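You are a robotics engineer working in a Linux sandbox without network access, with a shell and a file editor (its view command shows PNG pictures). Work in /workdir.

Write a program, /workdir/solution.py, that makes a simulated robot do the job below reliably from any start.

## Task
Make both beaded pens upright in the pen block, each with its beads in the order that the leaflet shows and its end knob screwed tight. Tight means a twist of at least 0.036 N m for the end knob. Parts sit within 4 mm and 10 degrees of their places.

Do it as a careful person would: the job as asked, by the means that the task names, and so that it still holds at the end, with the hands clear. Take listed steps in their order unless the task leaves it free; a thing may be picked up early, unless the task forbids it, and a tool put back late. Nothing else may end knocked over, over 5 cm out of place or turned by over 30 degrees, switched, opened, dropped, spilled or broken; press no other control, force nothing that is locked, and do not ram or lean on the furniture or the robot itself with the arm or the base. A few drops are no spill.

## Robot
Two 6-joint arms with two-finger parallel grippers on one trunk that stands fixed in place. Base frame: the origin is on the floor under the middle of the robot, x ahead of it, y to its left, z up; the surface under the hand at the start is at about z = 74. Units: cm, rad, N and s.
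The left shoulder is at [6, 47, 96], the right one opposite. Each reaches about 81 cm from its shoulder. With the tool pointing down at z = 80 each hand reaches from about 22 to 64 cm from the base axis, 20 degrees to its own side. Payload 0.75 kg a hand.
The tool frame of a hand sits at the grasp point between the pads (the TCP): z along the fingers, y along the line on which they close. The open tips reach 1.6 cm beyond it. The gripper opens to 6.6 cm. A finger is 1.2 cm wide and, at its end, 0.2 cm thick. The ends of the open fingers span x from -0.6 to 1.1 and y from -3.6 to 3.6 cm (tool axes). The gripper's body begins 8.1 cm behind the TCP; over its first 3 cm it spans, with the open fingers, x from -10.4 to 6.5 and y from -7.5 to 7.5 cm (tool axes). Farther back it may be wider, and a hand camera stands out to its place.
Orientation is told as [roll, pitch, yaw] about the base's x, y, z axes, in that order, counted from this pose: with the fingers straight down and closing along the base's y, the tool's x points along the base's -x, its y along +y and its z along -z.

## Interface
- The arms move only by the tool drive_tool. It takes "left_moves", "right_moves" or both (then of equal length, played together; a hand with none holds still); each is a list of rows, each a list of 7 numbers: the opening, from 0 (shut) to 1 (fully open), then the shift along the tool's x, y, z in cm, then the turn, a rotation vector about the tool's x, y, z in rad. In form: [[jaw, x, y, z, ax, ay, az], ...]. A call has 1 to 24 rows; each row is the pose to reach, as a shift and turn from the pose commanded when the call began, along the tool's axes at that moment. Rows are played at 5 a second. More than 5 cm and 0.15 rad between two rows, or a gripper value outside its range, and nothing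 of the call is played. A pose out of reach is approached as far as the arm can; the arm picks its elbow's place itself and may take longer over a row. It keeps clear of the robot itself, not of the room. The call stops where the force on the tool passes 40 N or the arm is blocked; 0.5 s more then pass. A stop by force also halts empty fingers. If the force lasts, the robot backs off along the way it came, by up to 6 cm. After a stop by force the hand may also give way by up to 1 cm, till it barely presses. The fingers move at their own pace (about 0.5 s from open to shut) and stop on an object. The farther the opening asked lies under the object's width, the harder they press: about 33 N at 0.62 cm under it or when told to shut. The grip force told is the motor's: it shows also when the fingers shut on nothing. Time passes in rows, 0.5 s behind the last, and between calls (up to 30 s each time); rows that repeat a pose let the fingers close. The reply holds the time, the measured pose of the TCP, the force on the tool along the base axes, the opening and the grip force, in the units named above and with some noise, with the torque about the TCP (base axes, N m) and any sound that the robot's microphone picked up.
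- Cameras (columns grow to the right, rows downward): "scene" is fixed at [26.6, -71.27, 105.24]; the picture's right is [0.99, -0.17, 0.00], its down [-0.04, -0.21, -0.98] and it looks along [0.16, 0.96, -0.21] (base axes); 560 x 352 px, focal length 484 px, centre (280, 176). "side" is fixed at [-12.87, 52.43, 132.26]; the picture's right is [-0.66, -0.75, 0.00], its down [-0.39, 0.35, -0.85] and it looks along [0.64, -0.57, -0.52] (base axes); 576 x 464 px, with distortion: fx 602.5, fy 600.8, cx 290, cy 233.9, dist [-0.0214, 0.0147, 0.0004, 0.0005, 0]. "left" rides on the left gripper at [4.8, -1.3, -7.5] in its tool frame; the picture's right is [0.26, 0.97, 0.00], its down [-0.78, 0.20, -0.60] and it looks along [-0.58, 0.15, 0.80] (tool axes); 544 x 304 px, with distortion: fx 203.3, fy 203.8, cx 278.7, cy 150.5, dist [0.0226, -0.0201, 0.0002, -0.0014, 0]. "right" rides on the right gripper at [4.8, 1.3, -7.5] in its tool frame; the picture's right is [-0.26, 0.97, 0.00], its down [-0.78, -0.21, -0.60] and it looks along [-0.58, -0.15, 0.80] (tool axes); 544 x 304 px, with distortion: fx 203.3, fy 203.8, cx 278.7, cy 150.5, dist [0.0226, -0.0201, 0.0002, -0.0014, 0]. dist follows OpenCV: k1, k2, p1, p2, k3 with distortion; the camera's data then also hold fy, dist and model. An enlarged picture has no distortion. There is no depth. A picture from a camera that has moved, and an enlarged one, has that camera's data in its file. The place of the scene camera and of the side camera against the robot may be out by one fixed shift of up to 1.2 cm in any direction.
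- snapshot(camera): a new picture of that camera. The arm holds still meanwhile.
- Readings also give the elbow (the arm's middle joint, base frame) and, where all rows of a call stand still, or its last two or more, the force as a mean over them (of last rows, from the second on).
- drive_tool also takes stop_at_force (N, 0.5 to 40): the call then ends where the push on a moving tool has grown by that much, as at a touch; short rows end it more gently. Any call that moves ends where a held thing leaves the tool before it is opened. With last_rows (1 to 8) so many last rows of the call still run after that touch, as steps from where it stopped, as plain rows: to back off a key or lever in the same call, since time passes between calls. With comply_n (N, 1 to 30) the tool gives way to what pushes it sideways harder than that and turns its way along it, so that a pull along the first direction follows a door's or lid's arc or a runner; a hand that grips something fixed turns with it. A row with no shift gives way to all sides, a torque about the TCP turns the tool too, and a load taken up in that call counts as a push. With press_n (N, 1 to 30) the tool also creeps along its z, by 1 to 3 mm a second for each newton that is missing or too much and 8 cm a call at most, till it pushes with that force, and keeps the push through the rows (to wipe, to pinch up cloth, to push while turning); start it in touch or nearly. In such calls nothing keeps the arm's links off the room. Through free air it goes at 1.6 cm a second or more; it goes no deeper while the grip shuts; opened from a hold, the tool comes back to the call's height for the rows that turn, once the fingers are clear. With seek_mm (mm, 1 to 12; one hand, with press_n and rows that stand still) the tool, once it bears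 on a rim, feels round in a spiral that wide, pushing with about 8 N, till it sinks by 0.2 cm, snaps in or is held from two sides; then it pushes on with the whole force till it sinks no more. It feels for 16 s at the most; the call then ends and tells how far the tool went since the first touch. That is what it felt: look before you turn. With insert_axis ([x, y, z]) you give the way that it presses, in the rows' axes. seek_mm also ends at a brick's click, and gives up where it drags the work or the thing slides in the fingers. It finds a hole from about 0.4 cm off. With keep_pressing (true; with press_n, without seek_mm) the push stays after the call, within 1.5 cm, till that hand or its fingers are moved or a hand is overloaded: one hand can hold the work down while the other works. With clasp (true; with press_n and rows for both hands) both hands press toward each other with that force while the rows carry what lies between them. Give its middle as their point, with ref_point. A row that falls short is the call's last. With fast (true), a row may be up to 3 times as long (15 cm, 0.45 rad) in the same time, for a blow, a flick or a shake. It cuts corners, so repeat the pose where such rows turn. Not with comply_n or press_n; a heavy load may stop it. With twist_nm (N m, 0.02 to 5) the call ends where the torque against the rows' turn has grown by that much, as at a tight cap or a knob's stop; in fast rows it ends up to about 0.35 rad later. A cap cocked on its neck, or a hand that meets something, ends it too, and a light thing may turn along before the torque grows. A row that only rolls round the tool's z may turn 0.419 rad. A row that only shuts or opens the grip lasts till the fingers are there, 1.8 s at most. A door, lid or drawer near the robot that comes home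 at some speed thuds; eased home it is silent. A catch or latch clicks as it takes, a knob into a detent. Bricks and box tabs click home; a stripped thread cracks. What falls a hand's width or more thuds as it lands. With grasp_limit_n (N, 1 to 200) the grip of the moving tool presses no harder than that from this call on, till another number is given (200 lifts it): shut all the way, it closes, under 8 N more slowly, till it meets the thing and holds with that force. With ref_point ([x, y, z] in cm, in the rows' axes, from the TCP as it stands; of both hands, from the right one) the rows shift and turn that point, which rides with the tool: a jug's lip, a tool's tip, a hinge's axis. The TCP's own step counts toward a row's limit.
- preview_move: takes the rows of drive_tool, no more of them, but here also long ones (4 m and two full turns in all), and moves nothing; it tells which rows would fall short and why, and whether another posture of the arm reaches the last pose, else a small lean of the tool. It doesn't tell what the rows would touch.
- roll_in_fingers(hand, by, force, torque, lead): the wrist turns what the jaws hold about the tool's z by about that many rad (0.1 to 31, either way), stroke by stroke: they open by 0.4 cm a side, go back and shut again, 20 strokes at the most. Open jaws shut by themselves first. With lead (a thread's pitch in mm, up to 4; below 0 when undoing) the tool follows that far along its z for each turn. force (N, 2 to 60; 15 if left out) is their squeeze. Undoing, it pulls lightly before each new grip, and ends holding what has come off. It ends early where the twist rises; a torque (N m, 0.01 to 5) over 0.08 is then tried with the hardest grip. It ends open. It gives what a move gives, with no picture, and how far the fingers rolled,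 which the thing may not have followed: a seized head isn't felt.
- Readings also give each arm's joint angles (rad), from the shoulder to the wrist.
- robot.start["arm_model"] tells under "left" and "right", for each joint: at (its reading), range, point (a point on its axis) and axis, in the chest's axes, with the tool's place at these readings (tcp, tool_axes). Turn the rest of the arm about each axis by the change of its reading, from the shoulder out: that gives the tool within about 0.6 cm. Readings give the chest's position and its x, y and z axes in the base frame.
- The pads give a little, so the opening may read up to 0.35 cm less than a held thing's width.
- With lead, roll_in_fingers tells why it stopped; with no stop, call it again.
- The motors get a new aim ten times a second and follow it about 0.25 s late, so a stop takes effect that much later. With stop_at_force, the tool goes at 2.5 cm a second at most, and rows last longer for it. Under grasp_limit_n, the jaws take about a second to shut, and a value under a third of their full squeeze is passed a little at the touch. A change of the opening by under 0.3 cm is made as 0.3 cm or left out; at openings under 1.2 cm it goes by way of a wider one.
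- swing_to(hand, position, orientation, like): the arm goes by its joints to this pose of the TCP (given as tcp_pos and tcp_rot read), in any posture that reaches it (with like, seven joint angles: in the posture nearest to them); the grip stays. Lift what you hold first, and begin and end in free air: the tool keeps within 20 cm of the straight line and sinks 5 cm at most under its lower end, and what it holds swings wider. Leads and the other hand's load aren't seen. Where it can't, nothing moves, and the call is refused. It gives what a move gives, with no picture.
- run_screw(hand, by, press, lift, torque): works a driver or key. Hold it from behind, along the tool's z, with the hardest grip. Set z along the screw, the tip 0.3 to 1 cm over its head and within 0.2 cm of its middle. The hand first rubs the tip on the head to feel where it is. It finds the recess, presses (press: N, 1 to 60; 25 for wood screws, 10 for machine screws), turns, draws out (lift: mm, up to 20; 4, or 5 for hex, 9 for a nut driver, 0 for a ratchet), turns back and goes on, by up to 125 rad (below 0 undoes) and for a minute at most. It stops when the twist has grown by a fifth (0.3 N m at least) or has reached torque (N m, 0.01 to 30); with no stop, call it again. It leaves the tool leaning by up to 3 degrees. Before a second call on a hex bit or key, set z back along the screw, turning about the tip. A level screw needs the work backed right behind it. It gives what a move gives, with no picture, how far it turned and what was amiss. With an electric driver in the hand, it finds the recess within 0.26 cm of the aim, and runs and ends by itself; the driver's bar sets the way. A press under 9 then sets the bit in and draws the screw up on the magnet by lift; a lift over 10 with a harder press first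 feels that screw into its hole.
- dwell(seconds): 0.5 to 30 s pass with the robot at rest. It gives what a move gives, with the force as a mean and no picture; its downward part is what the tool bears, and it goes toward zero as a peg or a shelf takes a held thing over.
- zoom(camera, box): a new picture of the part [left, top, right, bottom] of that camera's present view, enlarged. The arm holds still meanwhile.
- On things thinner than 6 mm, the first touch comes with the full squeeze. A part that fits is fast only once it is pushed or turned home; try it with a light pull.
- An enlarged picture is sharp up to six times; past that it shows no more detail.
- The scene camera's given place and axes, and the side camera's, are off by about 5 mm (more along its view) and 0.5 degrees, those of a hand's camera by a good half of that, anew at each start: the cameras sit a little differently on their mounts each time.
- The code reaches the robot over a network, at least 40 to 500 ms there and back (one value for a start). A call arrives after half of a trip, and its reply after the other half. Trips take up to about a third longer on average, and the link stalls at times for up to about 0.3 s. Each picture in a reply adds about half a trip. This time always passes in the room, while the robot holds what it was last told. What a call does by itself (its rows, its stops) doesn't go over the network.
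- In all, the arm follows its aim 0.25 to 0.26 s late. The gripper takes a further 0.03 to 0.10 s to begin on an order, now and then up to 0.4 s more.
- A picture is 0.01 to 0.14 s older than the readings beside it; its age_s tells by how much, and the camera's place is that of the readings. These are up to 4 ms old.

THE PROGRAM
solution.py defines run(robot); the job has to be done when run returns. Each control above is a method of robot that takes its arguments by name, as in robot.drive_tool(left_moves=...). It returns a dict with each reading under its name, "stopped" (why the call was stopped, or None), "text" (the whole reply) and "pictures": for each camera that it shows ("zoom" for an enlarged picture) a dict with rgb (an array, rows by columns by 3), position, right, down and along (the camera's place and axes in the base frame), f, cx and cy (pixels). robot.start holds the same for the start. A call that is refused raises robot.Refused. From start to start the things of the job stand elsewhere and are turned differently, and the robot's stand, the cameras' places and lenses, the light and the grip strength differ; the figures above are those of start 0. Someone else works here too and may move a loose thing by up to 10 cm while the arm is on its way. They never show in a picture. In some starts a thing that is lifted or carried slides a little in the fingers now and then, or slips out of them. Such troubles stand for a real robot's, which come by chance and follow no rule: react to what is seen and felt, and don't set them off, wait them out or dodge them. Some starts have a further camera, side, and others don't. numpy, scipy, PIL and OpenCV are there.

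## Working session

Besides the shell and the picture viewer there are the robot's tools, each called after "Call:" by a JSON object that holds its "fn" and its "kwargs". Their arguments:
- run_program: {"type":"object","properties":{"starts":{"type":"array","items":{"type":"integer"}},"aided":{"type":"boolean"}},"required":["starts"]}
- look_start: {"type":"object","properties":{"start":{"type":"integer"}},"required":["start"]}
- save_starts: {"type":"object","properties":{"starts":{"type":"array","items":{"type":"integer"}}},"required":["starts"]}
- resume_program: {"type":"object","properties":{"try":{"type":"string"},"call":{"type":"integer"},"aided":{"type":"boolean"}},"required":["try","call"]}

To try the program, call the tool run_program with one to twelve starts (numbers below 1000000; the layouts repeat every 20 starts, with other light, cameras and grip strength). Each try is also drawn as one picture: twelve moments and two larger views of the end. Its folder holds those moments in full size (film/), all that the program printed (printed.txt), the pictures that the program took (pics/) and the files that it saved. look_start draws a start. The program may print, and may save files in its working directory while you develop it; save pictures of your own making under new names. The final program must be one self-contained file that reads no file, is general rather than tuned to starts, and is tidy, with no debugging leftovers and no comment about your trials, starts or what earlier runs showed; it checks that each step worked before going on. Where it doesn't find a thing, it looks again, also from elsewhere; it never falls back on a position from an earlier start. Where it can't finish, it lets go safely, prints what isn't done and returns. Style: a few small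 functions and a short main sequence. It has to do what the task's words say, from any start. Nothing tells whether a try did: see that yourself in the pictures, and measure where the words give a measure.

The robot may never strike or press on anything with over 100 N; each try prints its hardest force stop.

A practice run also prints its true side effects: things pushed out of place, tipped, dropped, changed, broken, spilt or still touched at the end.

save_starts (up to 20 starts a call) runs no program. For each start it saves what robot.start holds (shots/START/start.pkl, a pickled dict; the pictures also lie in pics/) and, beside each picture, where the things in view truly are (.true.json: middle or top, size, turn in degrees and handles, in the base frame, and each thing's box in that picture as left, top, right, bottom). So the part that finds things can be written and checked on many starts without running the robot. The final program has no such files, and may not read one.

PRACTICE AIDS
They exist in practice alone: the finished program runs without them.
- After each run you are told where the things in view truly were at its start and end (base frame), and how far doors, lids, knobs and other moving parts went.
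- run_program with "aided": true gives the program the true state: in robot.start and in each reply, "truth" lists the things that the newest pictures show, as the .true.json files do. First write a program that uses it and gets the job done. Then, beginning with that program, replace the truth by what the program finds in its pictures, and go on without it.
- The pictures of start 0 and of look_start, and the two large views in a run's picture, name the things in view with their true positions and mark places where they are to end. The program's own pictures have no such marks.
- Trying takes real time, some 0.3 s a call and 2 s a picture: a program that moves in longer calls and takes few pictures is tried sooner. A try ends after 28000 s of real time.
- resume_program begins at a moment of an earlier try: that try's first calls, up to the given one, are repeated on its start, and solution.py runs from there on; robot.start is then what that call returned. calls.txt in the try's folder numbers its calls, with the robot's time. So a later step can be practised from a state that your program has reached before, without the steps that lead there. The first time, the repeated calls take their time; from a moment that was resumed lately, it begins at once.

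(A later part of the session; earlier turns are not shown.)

Call:
{"fn": "run_program", "kwargs": {"starts": [0,2,9,13,15,18]}}

```text
start 0: the program ran to its end; ended at 815 s after 508 calls; force stops 0; side effects: none; picture: runs/042_start0/film.png
truly, at the start (base frame, cm): pen block middle [53.7, 4.7, 75.9], turned 89.0 degrees; round bead middle [42.9, -4.3, 74.7], turned -89.0 degrees; spacer bead middle [38.3, -11.9, 75.8], turned -93.0 degrees; large bead middle [41.1, 8.9, 75.0], turned 41.0 degrees; faceted bead middle [52.2, -8.2, 74.9], turned 163.0 degrees; round bead middle [58.3, -4.9, 74.7], turned -77.0 degrees; pen blank middle [37.4, 23.5, 76.2], turned -84.0 degrees; faceted bead middle [57.0, -14.8, 74.7], turned 14.0 degrees; round bead middle [44.7, -18.4, 75.6], turned 156.0 degrees; large bead middle [35.8, 11.9, 75.0], turned -59.0 degrees; spacer bead middle [48.3, -12.3, 75.8], turned -93.0 degrees; round bead middle [36.7, 5.2, 74.7], turned -139.0 degrees; pen blank middle [38.0, 18.0, 76.2], turned -84.0 degrees; end knob middle [54.0, 16.0, 74.7], turned 14.0 degrees; end knob middle [45.9, 9.1, 74.7], turned -143.0 degrees; spindle knob middle [40.9, 36.5, 75.1], turned -90.0 degrees
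truly, at the end (base frame, cm): pen block middle [53.7, 4.7, 75.9], turned 89.0 degrees; round bead middle [54.9, 2.6, 78.6], turned 170.0 degrees; spacer bead middle [38.3, -11.9, 75.8], turned -93.0 degrees; large bead middle [41.1, 8.9, 75.0], turned 41.0 degrees; faceted bead middle [52.2, -8.2, 74.9], turned 163.0 degrees; round bead middle [58.3, -4.9, 74.7], turned -77.0 degrees; pen blank middle [53.4, 9.0, 82.7], turned 14.0 degrees; faceted bead middle [57.0, -14.8, 74.7], turned 14.0 degrees; round bead middle [44.7, -18.4, 75.6], turned 156.0 degrees; large bead middle [35.8, 11.9, 75.0], turned -59.0 degrees; spacer bead middle [48.3, -12.3, 75.8], turned -93.0 degrees; round bead middle [36.7, 5.2, 74.7], turned -139.0 degrees; pen blank middle [53.7, 0.7, 82.7], turned 51.0 degrees; end knob middle [54.0, 16.0, 74.7], turned 14.0 degrees; end knob middle [45.9, 9.1, 74.7], turned -143.0 degrees; spacer ring middle [32.4, 36.5, 75.0], turned -90.0 degrees
the purple bead is not on its pen
the purple bead is not to be found
the purple bead is not to be found
the purple bead is not to be found
(bench)
    ~~~~~^^^^^^^
  File "solution.py", line 1628, in build
    attempt(thread, bench, pen)
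    ~~~~~~~^^^^^^^^^^^^^^^^^^^^
  File "solution.py", line 1745, in attempt
    try: return _attempt(step,bench,*things)
                ~~~~~~~~^^^^^^^^^^^^^^^^^^^^
  File "solution.py", line 1614, in attempt
    recover(bench)
    ~~~~~~~^^^^^^^
  File "solution.py", line 1680, in g
    if before: before(*a,**k)
               ~~~~~~^^^^^^^^
  File "solution.py", line 1735, in recovering
    if ABORT[0]<0: raise ValueError('abort')
                   ^^^^^^^^^^^^^^^^^^^^^^^^^
ValueError: abort

start 2: the program ran to its end; ended at 1400 s after 759 calls; force stops 0; side effects: none; picture: runs/042_start2/film.png
truly, at the start (base frame, cm): pen block middle [56.5, 3.9, 75.9], turned 102.0 degrees; round bead middle [56.4, -12.6, 74.7], turned -101.0 degrees; spacer bead middle [40.9, -17.4, 75.8], turned -90.0 degrees; large bead middle [31.9, -16.3, 75.0], turned -21.0 degrees; faceted bead middle [53.1, -26.9, 74.7], turned 128.0 degrees; round bead middle [42.9, 3.2, 74.7], turned 156.0 degrees; pen blank middle [36.0, 18.9, 76.2], turned -104.0 degrees; faceted bead middle [47.6, -8.3, 74.7], turned 13.0 degrees; round bead middle [61.0, -21.8, 74.7], turned 127.0 degrees; large bead middle [41.3, -10.5, 75.0], turned 71.0 degrees; spacer bead middle [50.9, -17.4, 75.8], turned -90.0 degrees; round bead middle [31.0, -27.0, 74.7], turned 79.0 degrees; pen blank middle [34.6, 13.5, 76.2], turned -104.0 degrees; end knob middle [31.1, 0.5, 74.7], turned -120.0 degrees; end knob middle [48.5, -1.2, 74.7], turned -89.0 degrees; pen rest middle [38.4, 15.5, 75.0], turned -104.0 degrees
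truly, at the end (base frame, cm): pen block middle [56.6, 3.8, 75.9], turned 102.0 degrees; round bead middle [55.8, 7.8, 83.9], turned -33.0 degrees; spacer bead middle [41.0, -17.4, 75.8], turned -90.0 degrees; large bead middle [55.8, 7.8, 86.5], turned -54.0 degrees; faceted bead middle [53.1, -26.9, 74.7], turned 128.0 degrees; round bead middle [42.9, 3.2, 74.7], turned 156.0 degrees; pen blank middle [55.8, 7.8, 82.7], turned 16.0 degrees; faceted bead middle [57.3, 0.2, 83.9], turned 82.0 degrees; round bead middle [57.2, 0.3, 85.4], turned 17.0 degrees; large bead middle [41.3, -10.5, 75.0], turned 71.0 degrees; spacer bead middle [55.8, 7.8, 85.0], turned -117.0 degrees; round bead middle [31.0, -27.0, 74.7], turned 79.0 degrees; pen blank middle [57.3, 0.2, 82.7], turned 54.0 degrees; end knob middle [31.1, 0.5, 74.7], turned -120.0 degrees; end knob middle [48.5, -1.2, 74.7], turned -89.0 degrees; low diamond tile middle [52.9, -47.0, 74.6], turned -91.0 degrees
the blue bead is not on its pen
the white bead is not on its pen
the white bead is not to be found
the white bead is not to be found
(bench)
    ~~~~~^^^^^^^
  File "solution.py", line 1628, in build
    attempt(thread, bench, pen)
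    ~~~~~~~^^^^^^^^^^^^^^^^^^^^
  File "solution.py", line 1745, in attempt
    try: return _attempt(step,bench,*things)
                ~~~~~~~~^^^^^^^^^^^^^^^^^^^^
  File "solution.py", line 1614, in attempt
    recover(bench)
    ~~~~~~~^^^^^^^
  File "solution.py", line 1680, in g
    if before: before(*a,**k)
               ~~~~~~^^^^^^^^
  File "solution.py", line 1735, in recovering
    if ABORT[0]<0: raise ValueError('abort')
                   ^^^^^^^^^^^^^^^^^^^^^^^^^
ValueError: abort

start 9: the program ran to its end; ended at 2038 s after 1013 calls; force stops 0; side effects: none; picture: runs/042_start9/film.png
truly, at the start (base frame, cm): pen block middle [52.4, -4.2, 75.9], turned -14.0 degrees; round bead middle [63.4, -11.9, 74.7], turned 43.0 degrees; spacer bead middle [45.9, -17.4, 75.8], turned -90.0 degrees; large bead middle [37.5, -9.9, 75.0], turned 66.0 degrees; faceted bead middle [44.8, -26.7, 74.7], turned 144.0 degrees; round bead middle [55.1, -27.0, 74.7], turned 115.0 degrees; pen blank middle [55.2, 18.0, 76.2], turned -72.0 degrees; faceted bead middle [37.0, -14.8, 74.7], turned 111.0 degrees; round bead middle [35.0, -24.2, 74.7], turned -113.0 degrees; large bead middle [65.0, -19.9, 75.0], turned 150.0 degrees; spacer bead middle [55.9, -17.4, 75.8], turned -90.0 degrees; round bead middle [41.9, -21.6, 75.6], turned -156.0 degrees; pen blank middle [56.9, 12.7, 76.2], turned -72.0 degrees; end knob middle [42.2, 3.1, 74.7], turned 71.0 degrees; end knob middle [38.2, -5.1, 74.7], turned 33.0 degrees; spacer ring middle [37.4, 31.5, 75.0], turned -90.0 degrees
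truly, at the end (base frame, cm): pen block middle [52.3, -4.2, 75.9], turned -16.0 degrees; round bead middle [48.7, -2.9, 83.9], turned 28.0 degrees; spacer bead middle [48.8, -2.8, 85.0], turned 16.0 degrees; large bead middle [48.8, -2.8, 86.5], turned -19.0 degrees; faceted bead middle [48.9, -2.7, 88.2], turned -96.0 degrees; round bead middle [49.0, -2.7, 89.6], turned -152.0 degrees; pen blank middle [48.7, -2.9, 82.7], turned 6.0 degrees; faceted bead middle [56.2, -5.0, 83.9], turned -149.0 degrees; round bead middle [56.2, -4.9, 85.4], turned 20.0 degrees; large bead middle [56.2, -4.9, 87.0], turned -154.0 degrees; spacer bead middle [56.2, -4.8, 88.5], turned -19.0 degrees; round bead middle [56.2, -4.8, 89.6], turned 74.0 degrees; pen blank middle [56.2, -5.1, 82.7], turned 46.0 degrees; end knob middle [49.0, -2.7, 91.4], turned 180.0 degrees; end knob middle [38.2, -5.1, 74.7], turned 33.0 degrees; tall diamond tile middle [57.9, -37.0, 75.0], turned -93.0 degrees
the left arm stopped: stopped in row 3 (left hand): the held thing left the tool; the commanded pose is now the measured one
the knob is not to be found
the knob is not to be found
the knob is not to be found
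ld(bench)
    ~~~~~^^^^^^^
  File "solution.py", line 1630, in build
    attempt(close, bench, pen)
    ~~~~~~~^^^^^^^^^^^^^^^^^^^
  File "solution.py", line 1745, in attempt
    try: return _attempt(step,bench,*things)
                ~~~~~~~~^^^^^^^^^^^^^^^^^^^^
  File "solution.py", line 1614, in attempt
    recover(bench)
    ~~~~~~~^^^^^^^
  File "solution.py", line 1680, in g
    if before: before(*a,**k)
               ~~~~~~^^^^^^^^
  File "solution.py", line 1735, in recovering
    if ABORT[0]<0: raise ValueError('abort')
                   ^^^^^^^^^^^^^^^^^^^^^^^^^
ValueError: abort

start 13: the program ran to its end; ended at 1261 s after 732 calls; force stops 0; side effects: bp pink is still touched; bp knob1 is still touched; picture: runs/042_start13/film.png
truly, at the start (base frame, cm): pen block middle [43.6, 4.4, 75.9], turned 170.0 degrees; round bead middle [30.4, -16.3, 74.7], turned -46.0 degrees; spacer bead middle [40.9, -12.4, 75.8], turned -90.0 degrees; large bead middle [43.7, -7.0, 75.0], turned 117.0 degrees; faceted bead middle [32.2, -12.6, 74.7], turned 144.0 degrees; round bead middle [59.2, -18.9, 74.8], turned 57.0 degrees; pen blank middle [46.0, 21.7, 76.2], turned -57.0 degrees; faceted bead middle [58.1, -7.3, 74.7], turned 4.0 degrees; round bead middle [50.2, -4.9, 74.7], turned 2.0 degrees; large bead middle [43.8, -18.7, 75.9], turned -54.0 degrees; spacer bead middle [50.9, -12.4, 75.8], turned -90.0 degrees; round bead middle [52.8, -21.8, 74.7], turned 106.0 degrees; pen blank middle [49.0, 16.9, 76.2], turned -57.0 degrees; end knob middle [30.7, 9.4, 74.7], turned 94.0 degrees; end knob middle [32.4, -1.0, 74.7], turned 47.0 degrees; bead board middle [45.9, -15.0, 74.9], turned -90.0 degrees
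truly, at the end (base frame, cm): pen block middle [43.7, 4.6, 75.9], turned 168.0 degrees; round bead middle [39.6, 5.5, 83.9], turned 65.0 degrees; spacer bead middle [47.2, 3.5, 88.5], turned -158.0 degrees; large bead middle [39.6, 5.5, 86.5], turned 63.0 degrees; faceted bead middle [39.5, 5.6, 88.2], turned -36.0 degrees; round bead middle [39.5, 5.6, 89.6], turned -134.0 degrees; pen blank middle [39.7, 5.5, 82.7], turned -36.0 degrees; faceted bead middle [47.4, 3.6, 83.9], turned 39.0 degrees; round bead middle [47.3, 3.6, 85.4], turned -26.0 degrees; large bead middle [47.3, 3.5, 87.0], turned 32.0 degrees; spacer bead middle [39.6, 5.5, 85.1], turned -29.0 degrees; round bead middle [47.2, 3.5, 89.6], turned 64.0 degrees; pen blank middle [47.4, 3.6, 82.7], turned -6.0 degrees; end knob middle [30.7, 9.4, 74.7], turned 94.0 degrees; end knob middle [39.4, 5.6, 91.0], turned -88.0 degrees; pen rest middle [50.0, 21.1, 75.0], turned -57.0 degrees
the green bead does not go onto the rod
the left arm stopped: stopped in row 7 (left hand): the held thing left the tool; the commanded pose is now the measured one
the left arm stopped: stopped in row 7 (left hand): the held thing left the tool; the commanded pose is now the measured one
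the left arm stopped: stopped in row 6 (left hand): the held thing left the tool; the commanded pose is now the measured one
ld(bench)
    ~~~~~^^^^^^^
  File "solution.py", line 1630, in build
    attempt(close, bench, pen)
    ~~~~~~~^^^^^^^^^^^^^^^^^^^
  File "solution.py", line 1745, in attempt
    try: return _attempt(step,bench,*things)
                ~~~~~~~~^^^^^^^^^^^^^^^^^^^^
  File "solution.py", line 1614, in attempt
    recover(bench)
    ~~~~~~~^^^^^^^
  File "solution.py", line 1680, in g
    if before: before(*a,**k)
               ~~~~~~^^^^^^^^
  File "solution.py", line 1735, in recovering
    if ABORT[0]<0: raise ValueError('abort')
                   ^^^^^^^^^^^^^^^^^^^^^^^^^
ValueError: abort

start 15: the program ran to its end; ended at 1367 s after 797 calls; force stops 0; side effects: none; picture: runs/042_start15/film.png
truly, at the start (base frame, cm): pen block middle [53.9, -4.6, 75.9], turned 34.0 degrees; round bead middle [43.0, -2.3, 74.7], turned 124.0 degrees; spacer bead middle [40.9, -22.4, 75.8], turned -90.0 degrees; large bead middle [34.0, -2.6, 75.0], turned -119.0 degrees; faceted bead middle [59.4, -31.8, 74.7], turned 101.0 degrees; round bead middle [41.5, -8.3, 74.7], turned 128.0 degrees; pen blank middle [33.8, 10.7, 76.2], turned -74.0 degrees; faceted bead middle [29.6, -30.9, 74.7], turned 17.0 degrees; round bead middle [34.4, -17.8, 74.7], turned -32.0 degrees; large bead middle [40.3, -12.8, 75.0], turned 117.0 degrees; spacer bead middle [50.9, -22.4, 75.8], turned -90.0 degrees; round bead middle [47.5, -32.1, 74.7], turned 76.0 degrees; pen blank middle [35.3, 5.3, 76.2], turned -74.0 degrees; end knob middle [46.0, 9.9, 74.7], turned -13.0 degrees; end knob middle [38.7, -16.7, 74.7], turned -5.0 degrees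; pen rest middle [37.5, 8.9, 75.0], turned -74.0 degrees
truly, at the end (base frame, cm): pen block middle [54.1, -4.6, 75.9], turned 31.0 degrees; round bead middle [57.1, -2.5, 83.9], turned 171.0 degrees; spacer bead middle [50.8, -6.2, 88.5], turned 67.0 degrees; large bead middle [57.0, -2.4, 86.5], turned -177.0 degrees; faceted bead middle [56.9, -2.4, 88.2], turned 60.0 degrees; round bead middle [56.8, -2.4, 89.6], turned -176.0 degrees; pen blank middle [57.2, -2.5, 82.7], turned 16.0 degrees; faceted bead middle [50.7, -6.3, 83.9], turned 114.0 degrees; round bead middle [50.7, -6.3, 85.4], turned 112.0 degrees; large bead middle [50.8, -6.2, 87.0], turned -134.0 degrees; spacer bead middle [57.1, -2.4, 85.0], turned -100.0 degrees; round bead middle [50.8, -6.1, 89.6], turned -118.0 degrees; pen blank middle [50.7, -6.4, 82.7], turned 174.0 degrees; end knob middle [50.7, -6.1, 91.0], turned -102.0 degrees; end knob middle [56.7, -2.3, 91.0], turned 154.0 degrees; spacer ring middle [32.4, 26.5, 75.0], turned -90.0 degrees

start 18: the program ran to its end; ended at 1701 s after 822 calls; force stops 0; side effects: none; picture: runs/042_start18/film.png
truly, at the start (base frame, cm): pen block middle [51.8, 4.1, 75.9], turned 88.0 degrees; round bead middle [44.3, 9.5, 74.7], turned -127.0 degrees; spacer bead middle [40.9, -12.4, 75.8], turned -90.0 degrees; large bead middle [54.2, 15.4, 75.0], turned 75.0 degrees; faceted bead middle [36.7, -7.0, 74.7], turned 126.0 degrees; round bead middle [42.0, -7.3, 74.7], turned 113.0 degrees; pen blank middle [44.7, 28.1, 76.2], turned -77.0 degrees; faceted bead middle [57.6, -6.5, 74.7], turned -93.0 degrees; round bead middle [29.9, -22.3, 74.7], turned 42.0 degrees; large bead middle [39.6,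 -23.4, 75.0], turned 92.0 degrees; spacer bead middle [50.9, -12.4, 75.8], turned -90.0 degrees; round bead middle [63.2, -22.0, 74.7], turned 10.0 degrees; pen blank middle [45.9, 22.6, 76.2], turned -77.0 degrees; end knob middle [29.1, 4.2, 74.7], turned 162.0 degrees; end knob middle [39.2, 7.5, 74.7], turned -97.0 degrees; yarn peg middle [53.6, 36.7, 79.2], turned -90.0 degrees
truly, at the end (base frame, cm): pen block middle [52.1, 4.2, 75.9], turned 84.0 degrees; round bead middle [52.1, 8.4, 83.9], turned -160.0 degrees; spacer bead middle [41.1, -12.4, 75.8], turned -90.0 degrees; large bead middle [53.3, 1.1, 78.8], turned -87.0 degrees; faceted bead middle [36.7, -7.0, 74.7], turned 126.0 degrees; round bead middle [42.0, -7.3, 74.7], turned 113.0 degrees; pen blank middle [52.2, 8.4, 82.7], turned 10.0 degrees; faceted bead middle [51.5, 0.6, 83.9], turned -128.0 degrees; round bead middle [51.5, 0.6, 85.4], turned -82.0 degrees; spacer bead middle [52.0, 8.4, 85.0], turned -141.0 degrees; round bead middle [63.2, -22.0, 74.7], turned 10.0 degrees; pen blank middle [51.6, 0.5, 82.7], turned 45.0 degrees; end knob middle [29.1, 4.2, 74.7], turned 162.0 degrees; end knob middle [39.2, 7.5, 74.7], turned -97.0 degrees; tall diamond tile middle [44.9, -42.0, 75.0], turned -99.0 degrees; low diamond tile middle [36.9, -42.0, 74.6], turned -98.0 degrees
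the white bead is not on its pen
the white bead is not to be found
the white bead is not to be found
the white bead is not to be found
(bench)
    ~~~~~^^^^^^^
  File "solution.py", line 1628, in build
    attempt(thread, bench, pen)
    ~~~~~~~^^^^^^^^^^^^^^^^^^^^
  File "solution.py", line 1745, in attempt
    try: return _attempt(step,bench,*things)
                ~~~~~~~~^^^^^^^^^^^^^^^^^^^^
  File "solution.py", line 1614, in attempt
    recover(bench)
    ~~~~~~~^^^^^^^
  File "solution.py", line 1680, in g
    if before: before(*a,**k)
               ~~~~~~^^^^^^^^
  File "solution.py", line 1735, in recovering
    if ABORT[0]<0: raise ValueError('abort')
                   ^^^^^^^^^^^^^^^^^^^^^^^^^
ValueError: abort
```

```bash
cd /workdir; for d in runs/042_*; do echo $d; grep -E "RECOVER|END|SOUND|Error|holder" $d/log.txt | cut -c1-200; cat $d/printed.txt | tail -3| cut -c1-200; done
```

```text
runs/042_start0
 188 RECOVER <run_path>.Trouble: the purple bead is not on its pen
 295 RECOVER <run_path>.Trouble: the purple bead is not to be found
 401 RECOVER <run_path>.Trouble: the purple bead is not to be found
 507 RECOVER <run_path>.Trouble: the purple bead is not to be found
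    if ABORT[0]<0: raise ValueError('abort')
ValueError: abort
 507 END t=814 cpu 58
                   ^^^^^^^^^^^^^^^^^^^^^^^^^
ValueError: abort

runs/042_start13
 404 RECOVER <run_path>.Trouble: the green bead does not go onto the rod
 573   holder right None
 669 RECOVER <run_path>.Stopped: the left arm stopped: stopped in row 7 (left hand): the held thing left the tool; the commanded pose is now the measured one
 675   holder right None
 699 RECOVER <run_path>.Stopped: the left arm stopped: stopped in row 7 (left hand): the held thing left the tool; the commanded pose is now the measured one
 705   holder right None
 731 RECOVER <run_path>.Stopped: the left arm stopped: stopped in row 6 (left hand): the held thing left the tool; the commanded pose is now the measured one
    screw(turner, holder)
    if ABORT[0]<0: raise ValueError('abort')
ValueError: abort
 731 END t=1261 cpu 98
                   ^^^^^^^^^^^^^^^^^^^^^^^^^
ValueError: abort

runs/042_start15
 503   holder left [40.   -8.   84.35]
 656   holder right [40.    8.   84.31]
 796 END t=1367 cpu 90
runs/042_start18
 339 RECOVER <run_path>.Trouble: the white bead is not on its pen
 498 RECOVER <run_path>.Trouble: the white bead is not to be found
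 661 RECOVER <run_path>.Trouble: the white bead is not to be found
 821 RECOVER <run_path>.Trouble: the white bead is not to be found
    if ABORT[0]<0: raise ValueError('abort')
ValueError: abort
 821 END t=1698 cpu 162
                   ^^^^^^^^^^^^^^^^^^^^^^^^^
ValueError: abort

runs/042_start2
 302 RECOVER <run_path>.Trouble: the blue bead is not on its pen
 451 RECOVER <run_path>.Trouble: the white bead is not on its pen
 604 RECOVER <run_path>.Trouble: the white bead is not to be found
 758 RECOVER <run_path>.Trouble: the white bead is not to be found
    if ABORT[0]<0: raise ValueError('abort')
ValueError: abort
 758 END t=1398 cpu 137
                   ^^^^^^^^^^^^^^^^^^^^^^^^^
ValueError: abort

runs/042_start9
 493   holder right [40.    8.   84.27]
 561 RECOVER <run_path>.Stopped: the left arm stopped: stopped in row 3 (left hand): the held thing left the tool; the commanded pose is now the measured one
 587   holder right [40.    8.   84.28]
 725 RECOVER <run_path>.Trouble: the knob is not to be found
 729   holder right [40.    8.   84.28]
 864 RECOVER <run_path>.Trouble: the knob is not to be found
 868   holder right [40.    8.   84.28]
1012 RECOVER <run_path>.Trouble: the knob is not to be found
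    if ABORT[0]<0: raise ValueError('abort')
ValueError: abort
1012 END t=2036 cpu 150
                   ^^^^^^^^^^^^^^^^^^^^^^^^^
ValueError: abort
```

```bash
cd /workdir; head -48 runs/042_start0/log.txt | cut -c1-220; echo; awk '$1>=255 && $1<=335' runs/042_start2/log.txt | cut -c1-220;  awk '$1>=420 && $1<=460' runs/042_start2/log.txt | cut -c1-220; echo;  awk '$1>=305 && $1<=345' runs/042_start18/log.txt | cut -c1-220
```

```text
  50 survey 24
  50 == 1 t=76 level_with_block
  55   #0 find_hole [54.05  8.66 77.6 ] moved [-0.02  0.06 -0.2 ] tilt 0 sc [0.9  0.88]
  55 == 14 t=114 stand_pen teal pen
  59   #2 examine_pen [38.24 17.88 76.27] moved [-0.29  0.15  0.07] tilt 90 sc [1.18 1.09]
  66   sunk True None n 4 1.1 0.0 16.4 -1.2 | 0.3 0.5 9.3 -0.9 | 0.1 0.2 5.1 -1.3 | -0.3 0.6 2.6 -1.7 | end [-1.07  1.35 -0.22] f -1.3
  67   grip l [39.31 18.17 76.98] lean 0.20 w 1.05 F [-2.9  3.9  0.7]
  68   picked teal pen [-1.21  0.    0.48]
  73   #4 find_hole [53.97  0.67 77.83] moved [0.06 0.01 0.03] tilt 0 sc [0.87 0.91]
  74   #6 held hold [-1.3   0.07  0.39] was [-1.21  0.    0.48] turned 0.9 sc 0.98 w 1.05
  76   #7 held hold [-1.3   0.03  0.38] was [-1.3   0.07  0.39] turned 1.1 sc 1.08 w 1.05
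 101   sunk False teal pen n 24 1.4 -0.6 1.9 4.5 | 1.3 -0.4 1.9 4.7 | 1.2 -0.2 2.0 4.2 | 1.3 -0.2 1.9 4.9 | end [ 1.27 -0.14  1.83] f 6.0
 101   release teal pen [53.7   0.97 82.8 ] l [53.15  1.12 81.56] lean 1.43 w 1.08 F [ 5.7 -6.6  9.9]
 104   #8 check_standing [53.91  0.69 82.79] moved [-0.05 -0.03  0.01] tilt 1 sc [1.25]
 104 == 15 t=182 stand_pen pink pen
 108   #9 examine_pen [37.57 23.62 76.39] moved [-0.36  0.3   0.19] tilt 89 sc [0.97 1.05]
 115   sunk True None n 4 -0.9 2.1 14.2 -1.6 | -3.3 3.6 7.2 -0.2 | -2.5 1.1 1.8 -2.2 | -0.2 -0.8 1.4 -1.3 | end [ 0.2  -0.22 -0.25] f -1.7
 116   grip l [39.1  23.73 77.19] lean 0.12 w 1.05 F [-4.8  3.4  2.9]
 117   picked pink pen [-1.62  0.    0.62]
 122   #11 find_hole [54.06  8.68 77.86] moved [-0.03 -0.04  0.03] tilt 0 sc [0.9  0.86]
 123   #13 held hold [-1.64  0.02  0.58] was [-1.62  0.    0.62] turned 1.4 sc 1.07 w 1.05
 125   #14 held hold [-1.64  0.03  0.57] was [-1.64  0.02  0.58] turned 0.5 sc 1.1 w 1.05
 148   sunk False pink pen n 22 1.7 -1.6 1.9 4.3 | 1.8 -1.6 1.8 4.6 | 1.5 -1.6 1.5 4.8 | 1.2 -1.2 1.8 4.8 | end [ 1.05 -0.99  1.72] f 6.0
 148   release pink pen [53.83  8.83 82.82] l [53.51  9.43 81.22] lean 1.50 w 1.05 F [ 4.1 -3.5 11.2]
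 151   #15 check_standing [53.88  9.03 83.1 ] moved [-0.17  0.35  0.29] tilt 2 sc [1.02]
 151 == 16 t=251 thread pink pen
 156   #16 purple [43.21 -4.35 74.73] moved [-0.   -0.   -0.01] tilt 0 sc [0.94 0.92] body [0.47 0.44]
 164   sunk True None n 6 -1.4 0.3 3.2 -0.1 | 1.0 -1.7 1.9 -0.9 | 1.4 -1.6 1.9 -1.0 | 1.7 -2.7 1.3 -2.1 | end [ 0.89 -1.28 -1.08] f 0.8
 165   grip l [42.98 -4.47 75.94] lean 0.46 w 1.54 F [ 0.1 -2.9  1.7]
 166   picked purple bead [0.48 0.   1.11]
 171   #18 held hold [0.49 0.01 1.1 ] was [0.48 0.   1.11] turned 3.1 sc 0.84 w 1.54
 171   #19 hover_over_rod [54.12  8.71 90.94] moved [-0.01 -0.   -0.05] tilt 0 sc [0.82 0.73]
 181   sunk True purple bead n 9 0.6 0.7 8.3 -3.3 | 2.1 0.0 8.5 -0.1 | 2.1 -0.3 6.5 -0.6 | 0.4 -1.5 2.1 -1.0 | end [-1.07 -1.1  -1.31] f -1.2
 183   #21 check_through [54.08  8.57 90.52] moved [-0.02  0.01 -0.41] tilt 0 sc [0.47]
 184   release purple bead [53.96  8.53 85.01] l [53.86  8.58 86.21] lean 0.50 w 1.47 F [ 0.8 -0.8  2.4]
 188 RECOVER <run_path>.Trouble: the purple bead is not on its pen
 196   #22 purple [54.41  8.55 83.37] moved [-0.02 -0.01  0.13] tilt 84 sc [0.22 0.51] body [0.12 0.19]
 245 survey 24
 295 survey 24
 295 RECOVER <run_path>.Trouble: the purple bead is not to be found
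 302   #24 purple [54.01  8.   82.39] moved [-0.08  0.1  -1.7 ] tilt 0 sc [0.34 0.34] body [0.07 0.09]
 351 survey 24
 401 survey 24
 401 RECOVER <run_path>.Trouble: the purple bead is not to be found
 408   #26 purple [54.59  8.06 83.03] moved [-0.   -0.05 -0.  ] tilt 81 sc [0.15 0.55] body [0.14 0.21]
 457 survey 24
 507 survey 24
 507 RECOVER <run_path>.Trouble: the purple bead is not to be found

 256   #34 held hold [ 0.39 -0.01  1.26] was [0.4  0.   1.25] turned 1.1 sc 0.46 w 1.34
 256   #35 hover_over_rod [56.56  7.77 90.94] moved [-0.41  0.48  0.15] tilt 1 sc [0.69 0.76]
 262   sunk True gold bead n 5 1.4 -0.5 16.6 -0.1 | 1.8 -0.5 12.9 -0.8 | 2.2 -0.5 9.4 -1.0 | 0.9 0.3 5.3 -0.7 | end [ 0.17 -0.87 -0.92] f -1.0
 264   #37 check_through [56.57  7.78 90.83] moved [ 0.01 -0.01 -0.07] tilt 1 sc [0.27]
 265   release gold bead [56.69  7.75 86.37] r [56.21  7.19 87.48] lean 0.88 w 1.34 F [2.3 2.2 3.3]
 269   #38 seat [56.71  7.92 85.04] moved [ 0.03  0.18 -0.14] tilt 2 sc [0.58] filled 0.98
 269 == 19 t=470 thread teal pen
 273   #39 blue [ 61.77 -21.81  74.66] moved [ 0.  0. -0.] tilt 1 sc [0.99 1.01] body [0.51 0.56]
 279   sunk True None n 4 -0.4 1.3 15.4 1.1 | -0.7 1.2 9.5 0.3 | -1.3 0.9 4.7 -0.1 | 0.5 -0.4 2.4 -0.5 | end [ 0.68 -0.37  1.08] f 0.1
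 280   grip r [ 61.64 -22.41  76.03] lean 0.75 w 1.48 F [-10.6  -1.3   3.5]
 281   picked blue bead [0.5  0.   1.41]
 286   #41 held hold [ 0.27 -0.05  1.74] was [0.5  0.   1.41] turned 6.2 sc 0.58 w 1.48
 286   #42 hover_over_rod [58.2  -0.16 90.9 ] moved [-0.5   0.35  0.11] tilt 0 sc [0.66 0.73]
 295   sunk True blue bead n 8 0.6 0.6 13.3 -1.5 | 0.7 0.6 12.3 -1.6 | 0.3 0.7 9.3 -0.3 | -0.5 -0.1 4.6 0.1 | end [-0.81 -0.37  0.53] f -1.1
 297   #44 check_through [58.35 -0.33 91.09] moved [ 0.05 -0.07  0.2 ] tilt 1 sc [0.2]
 298   release blue bead [58.44 -0.1  86.62] r [57.49 -0.7  87.99] lean 0.83 w 1.48 F [-0.6 -0.9  3.6]
 302 RECOVER <run_path>.Trouble: the blue bead is not on its pen
 310   #45 blue [58.23  0.11 84.22] moved [-0.01  0.    0.02] tilt 18 sc [0.27 0.37] body [0.19 0.21]
 420   #58 white [30.32  6.24 75.09] moved [ 0. -0.  0.] tilt 1 sc [0.83 0.86] body [0.39 0.41]
 427   sunk True None n 4 -0.5 -0.3 14.0 -1.3 | 0.8 0.6 9.1 -1.2 | 0.9 0.6 4.0 -0.3 | 0.9 0.7 1.3 -0.7 | end [1.62 0.07 0.33] f -1.6
 428   grip l [30.7   6.3  76.41] lean 0.45 w 2.02 F [-6.4  6.9  4.9]
 429   picked white bead [0.28 0.   1.33]
 434   #60 held hold [0.28 0.05 1.33] was [0.28 0.   1.33] turned 2.1 sc 0.57 w 2.01
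 434   #61 hover_over_rod [56.63  7.8  90.92] moved [ 0.   -0.    0.08] tilt 1 sc [0.86 0.58]
 444   sunk True white bead n 9 -0.4 0.2 4.7 -3.9 | 0.6 -0.2 4.7 -5.4 | 0.7 -0.3 3.8 -3.7 | 0.8 0.3 1.5 -4.2 | end [0.12 0.67 0.02] f -4.9
 446   #63 check_through [56.6  7.8 90.9] moved [-0.01  0.   -0.02] tilt 2 sc [0.59]
 447   release white bead [56.65  7.76 87.83] l [56.34  7.96 89.14] lean 0.48 w 2.01 F [ 0.7 -2.2  3.2]
 451 RECOVER <run_path>.Trouble: the white bead is not on its pen
 459   #64 white [56.6   7.78 86.55] moved [-0.01  0.01 -0.  ] tilt 0 sc [0.48 0.35] body [0.35 0.25]

 305   release blue bead [51.21  0.55 86.44] r [50.65  0.23 87.61] lean 0.68 w 1.47 F [0.7 1.8 3.2]
 309   #52 seat [51.21  0.8  85.31] moved [ 0.    0.25 -0.15] tilt 1 sc [0.54] filled 0.98
 309 == 20 t=571 thread pink pen
 314   #53 white [53.88 15.51 75.01] moved [-0.32 -0.09  0.11] tilt 0 sc [0.9 0.9] body [0.47 0.48]
 320   sunk True None n 4 3.4 -2.4 11.9 -0.6 | 1.1 -0.3 5.7 0.2 | 0.7 -0.3 3.0 -0.5 | 0.1 0.3 1.3 -0.4 | end [-0.81  0.74 -1.49] f -0.5
 321   grip l [53.87 15.6  76.09] lean 0.30 w 2.09 F [-5.2  2.5  3.4]
 322   picked white bead [0.24 0.   1.06]
 327   #55 held hold [ 0.27 -0.01  1.06] was [0.24 0.   1.06] turned 1.9 sc 0.51 w 2.09
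 327   #56 hover_over_rod [51.72  7.65 90.85] moved [-0.01  0.01 -0.04] tilt 2 sc [0.88 0.51]
 332   sunk True white bead n 4 -1.1 3.9 18.1 -0.6 | 0.4 1.8 12.5 -0.1 | 1.8 -0.8 10.0 -0.2 | 2.1 -2.8 6.8 -0.3 | end [-0.41 -0.95 -4.65] f -3.5
 334   #58 check_through [52.15  7.49 90.92] moved [-0.07 -0.13  0.07] tilt 1 sc [0.32]
 335   release white bead [52.26  7.7  88.27] l [52.17  7.74 89.36] lean 0.34 w 2.09 F [ 6.9 -6.5  1.8]
 339 RECOVER <run_path>.Trouble: the white bead is not on its pen
```

View /workdir/runs/042_start0/sheet0.jpg

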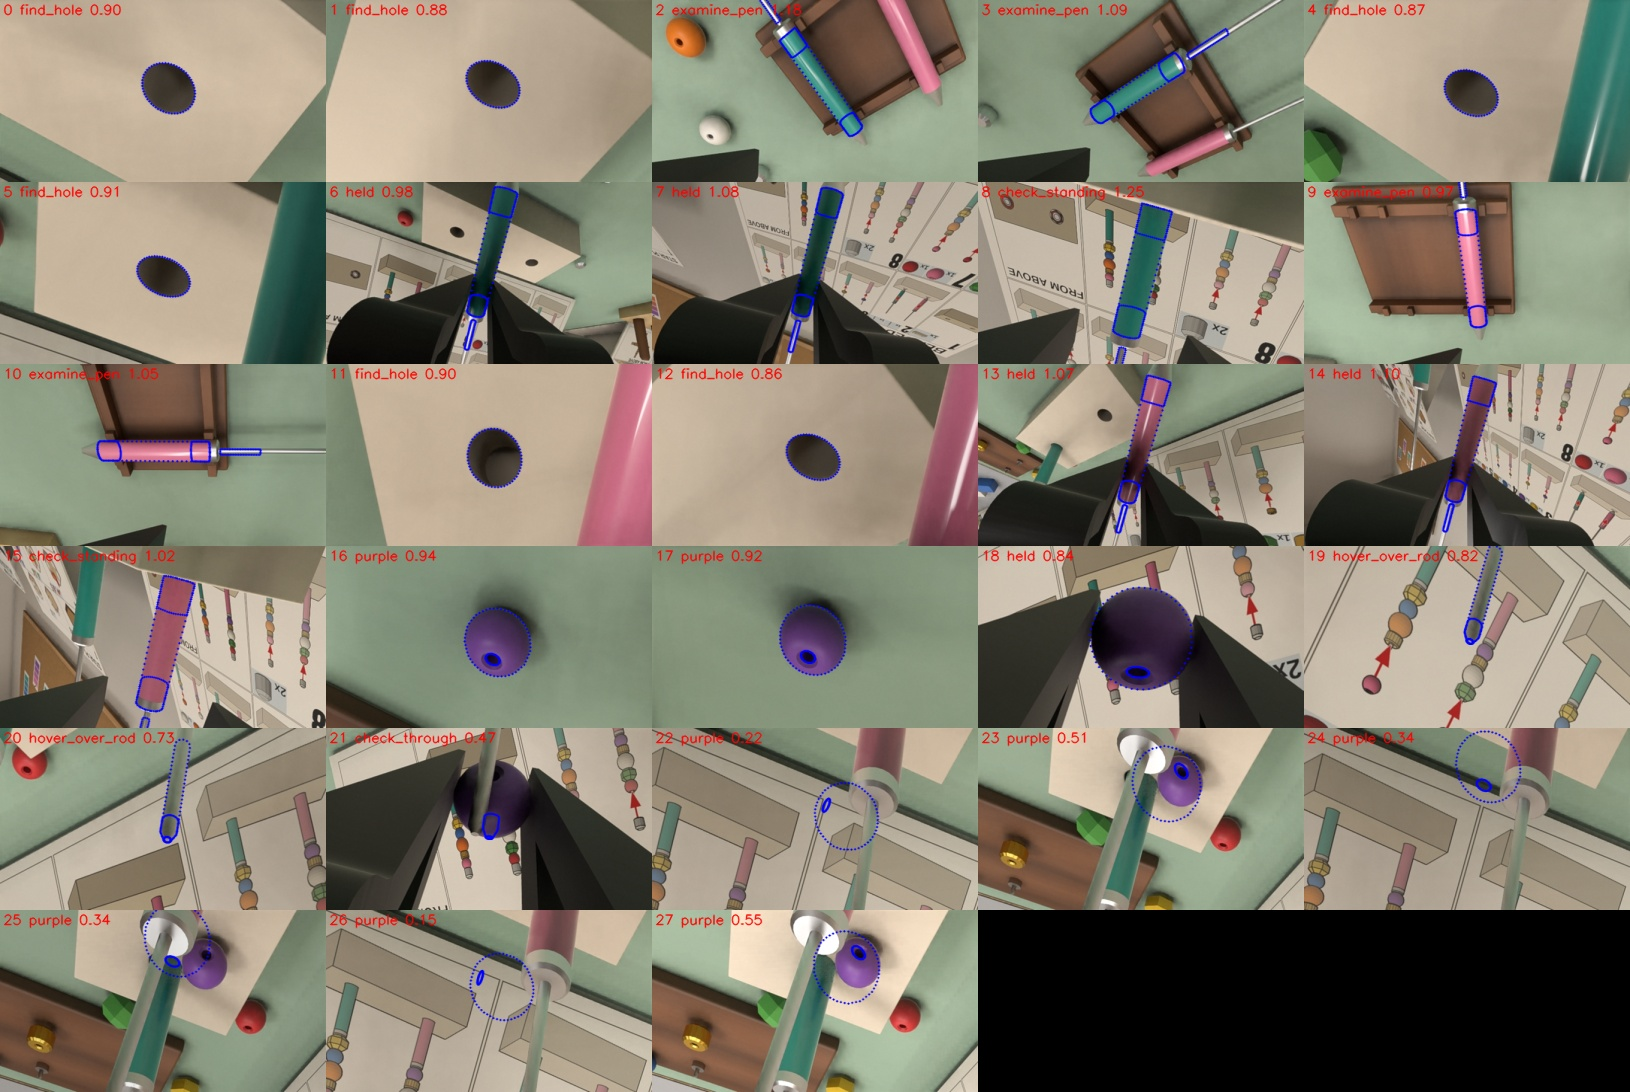

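```bash
cd /workdir; ls runs/042_start0/pics | sed -n 40,70p; sed -n 164,190p runs/042_start0/calls.txt | cut -c1-160
```

```text
042_right.png
044_right.json
044_right.png
047_right.json
047_right.png
049_right.json
049_right.png
052_right.json
052_right.png
054_right.json
054_right.png
057_right.json
057_right.png
059_right.json
059_right.png
062_right.json
062_right.png
066_zoom.json
066_zoom.png
069_zoom.json
069_zoom.png
071_zoom.json
071_zoom.png
074_zoom.json
074_zoom.png
089_zoom.json
089_zoom.png
091_zoom.json
091_zoom.png
092_zoom.json
092_zoom.png
164 272.4 s drive_tool
165 273.8 s drive_tool
166 275.4 s drive_tool
167 279.4 s drive_tool
168 279.5 s zoom
169 283.4 s drive_tool
170 283.4 s zoom
171 283.6 s zoom
172 286.3 s drive_tool
173 287.3 s drive_tool
174 288.3 s drive_tool
175 289.2 s drive_tool
176 290.2 s drive_tool
177 291.2 s drive_tool
178 292.2 s drive_tool
179 293.2 s drive_tool
180 294.2 s drive_tool
181 295.7 s drive_tool
182 298.1 s drive_tool
183 298.1 s zoom
184 300.6 s drive_tool
185 301.6 s drive_tool
186 302.6 s drive_tool
187 302.7 s zoom
188 304.8 s drive_tool
189 305.6 s drive_tool
190 307.2 s drive_tool
```

```bash
cd /workdir; cat > dev/_v.py <<'EOF'
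import sys,cv2,numpy as np
# usage: _v.py out run:k0-k1 ...   tiles from sheets
T=[]
for a in sys.argv[1:]:
    run,r=a.split(':')
    for part in r.split(','):
        lo,hi=(list(map(int,part.split('-')))*2)[:2] if '-' in part else (int(part),)*2
        for k in range(lo,hi+1):
            im=cv2.imread(f'/workdir/runs/{run}/sheet{k//30}.jpg');i,j=divmod(k%30,5);T.append(im[i*182:(i+1)*182,j*326:(j+1)*326])
while len(T)%4:T.append(T[0]*0)
cv2.imwrite('/workdir/v/t.jpg',np.vstack([np.hstack(T[i:i+4]) for i in range(0,len(T),4)]))
EOF
cp dev/_v.py dev/tiles.py; dev/py dev/tiles.py 042_start2:39-46,60-65 042_start18:55-60; awk '$1>=372 && $1<=445' runs/042_start13/log.txt | cut -c1-220
```

```text
 377   #66 held hold [0.17 0.02 1.25] was [0.17 0.02 1.24] turned 0.5 sc 0.9 w 1.64
 377   #67 hover_over_rod [39.5   5.26 90.88] moved [-0. -0. -0.] tilt 1 sc [0.69 0.79]
 387   sunk False green bead n 9 0.5 0.5 8.7 -1.9 | 0.9 1.2 7.4 0.1 | 1.8 2.5 7.4 1.3 | 1.3 1.3 7.4 2.2 | end [1.8  1.62 7.36] f 4.9
 393   #69 held hold [0.18 0.03 1.26] was [0.17 0.02 1.25] turned 0.4 sc 0.91 w 1.64
 393   #70 hover_over_rod [39.54  5.22 90.9 ] moved [-0.   -0.    0.01] tilt 2 sc [0.83 0.88]
 403   sunk False green bead n 9 1.0 -0.6 7.2 -1.4 | 1.8 0.2 7.6 0.0 | 1.5 2.5 7.2 0.9 | 1.7 2.9 7.1 3.1 | end [0.33 1.1  7.06] f 4.2
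 404 RECOVER <run_path>.Trouble: the green bead does not go onto the rod
 411   sunk True green bead n 4 -0.6 0.2 15.9 -1.1 | -0.6 -0.2 8.8 -0.9 | -0.2 0.1 4.8 0.1 | 0.3 0.6 1.9 0.0 | end [0.53 0.69 0.95] f -0.4
 411   release green bead [37.65 -3.13 74.98] r [37.85 -3.55 76.16] lean 0.52 w 1.64 F [-5.9 -7.1  4.1]
 418   #72 green [37.64 -2.88 74.77] moved [0.03 0.01 0.02] tilt 0 sc [0.98 0.84] body [0.58 0.46]
 423   #74 green [37.63 -2.9  74.78] moved [-0.01  0.02  0.12] tilt 0 sc [1.01 0.97] body [0.53 0.54]
 428   sunk True None n 3 -0.1 1.5 14.2 -0.8 | -0.8 2.6 6.1 -0.1 | -0.2 1.4 1.3 -0.2 | end [0.01 0.8  0.11] f -0.3
 429   grip l [37.49 -2.91 76.11] lean 0.44 w 1.64 F [-4.2  9.   2.7]
 430   picked green bead [0.46 0.   1.26]
 435   #76 held hold [0.46 0.01 1.24] was [0.46 0.   1.26] turned 0.4 sc 0.94 w 1.64
 435   #77 hover_over_rod [39.32  5.18 90.88] moved [-0.    0.   -0.01] tilt 2 sc [0.71 0.88]
 442   sunk True green bead n 6 1.4 0.4 10.6 -2.1 | -0.4 -0.5 6.7 -0.6 | -0.3 -0.7 4.5 -0.6 | -0.6 -0.6 1.5 -1.0 | end [-0.55 -0.64  0.19] f -1.0
 444   #79 check_through [39.43  5.27 90.87] moved [ 0.01 -0.02 -0.01] tilt 1 sc [0.54]
 445   release green bead [39.41  5.34 89.19] l [39.43  5.46 90.5 ] lean 0.45 w 1.64 F [-6.4  7.  -0.4]
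```

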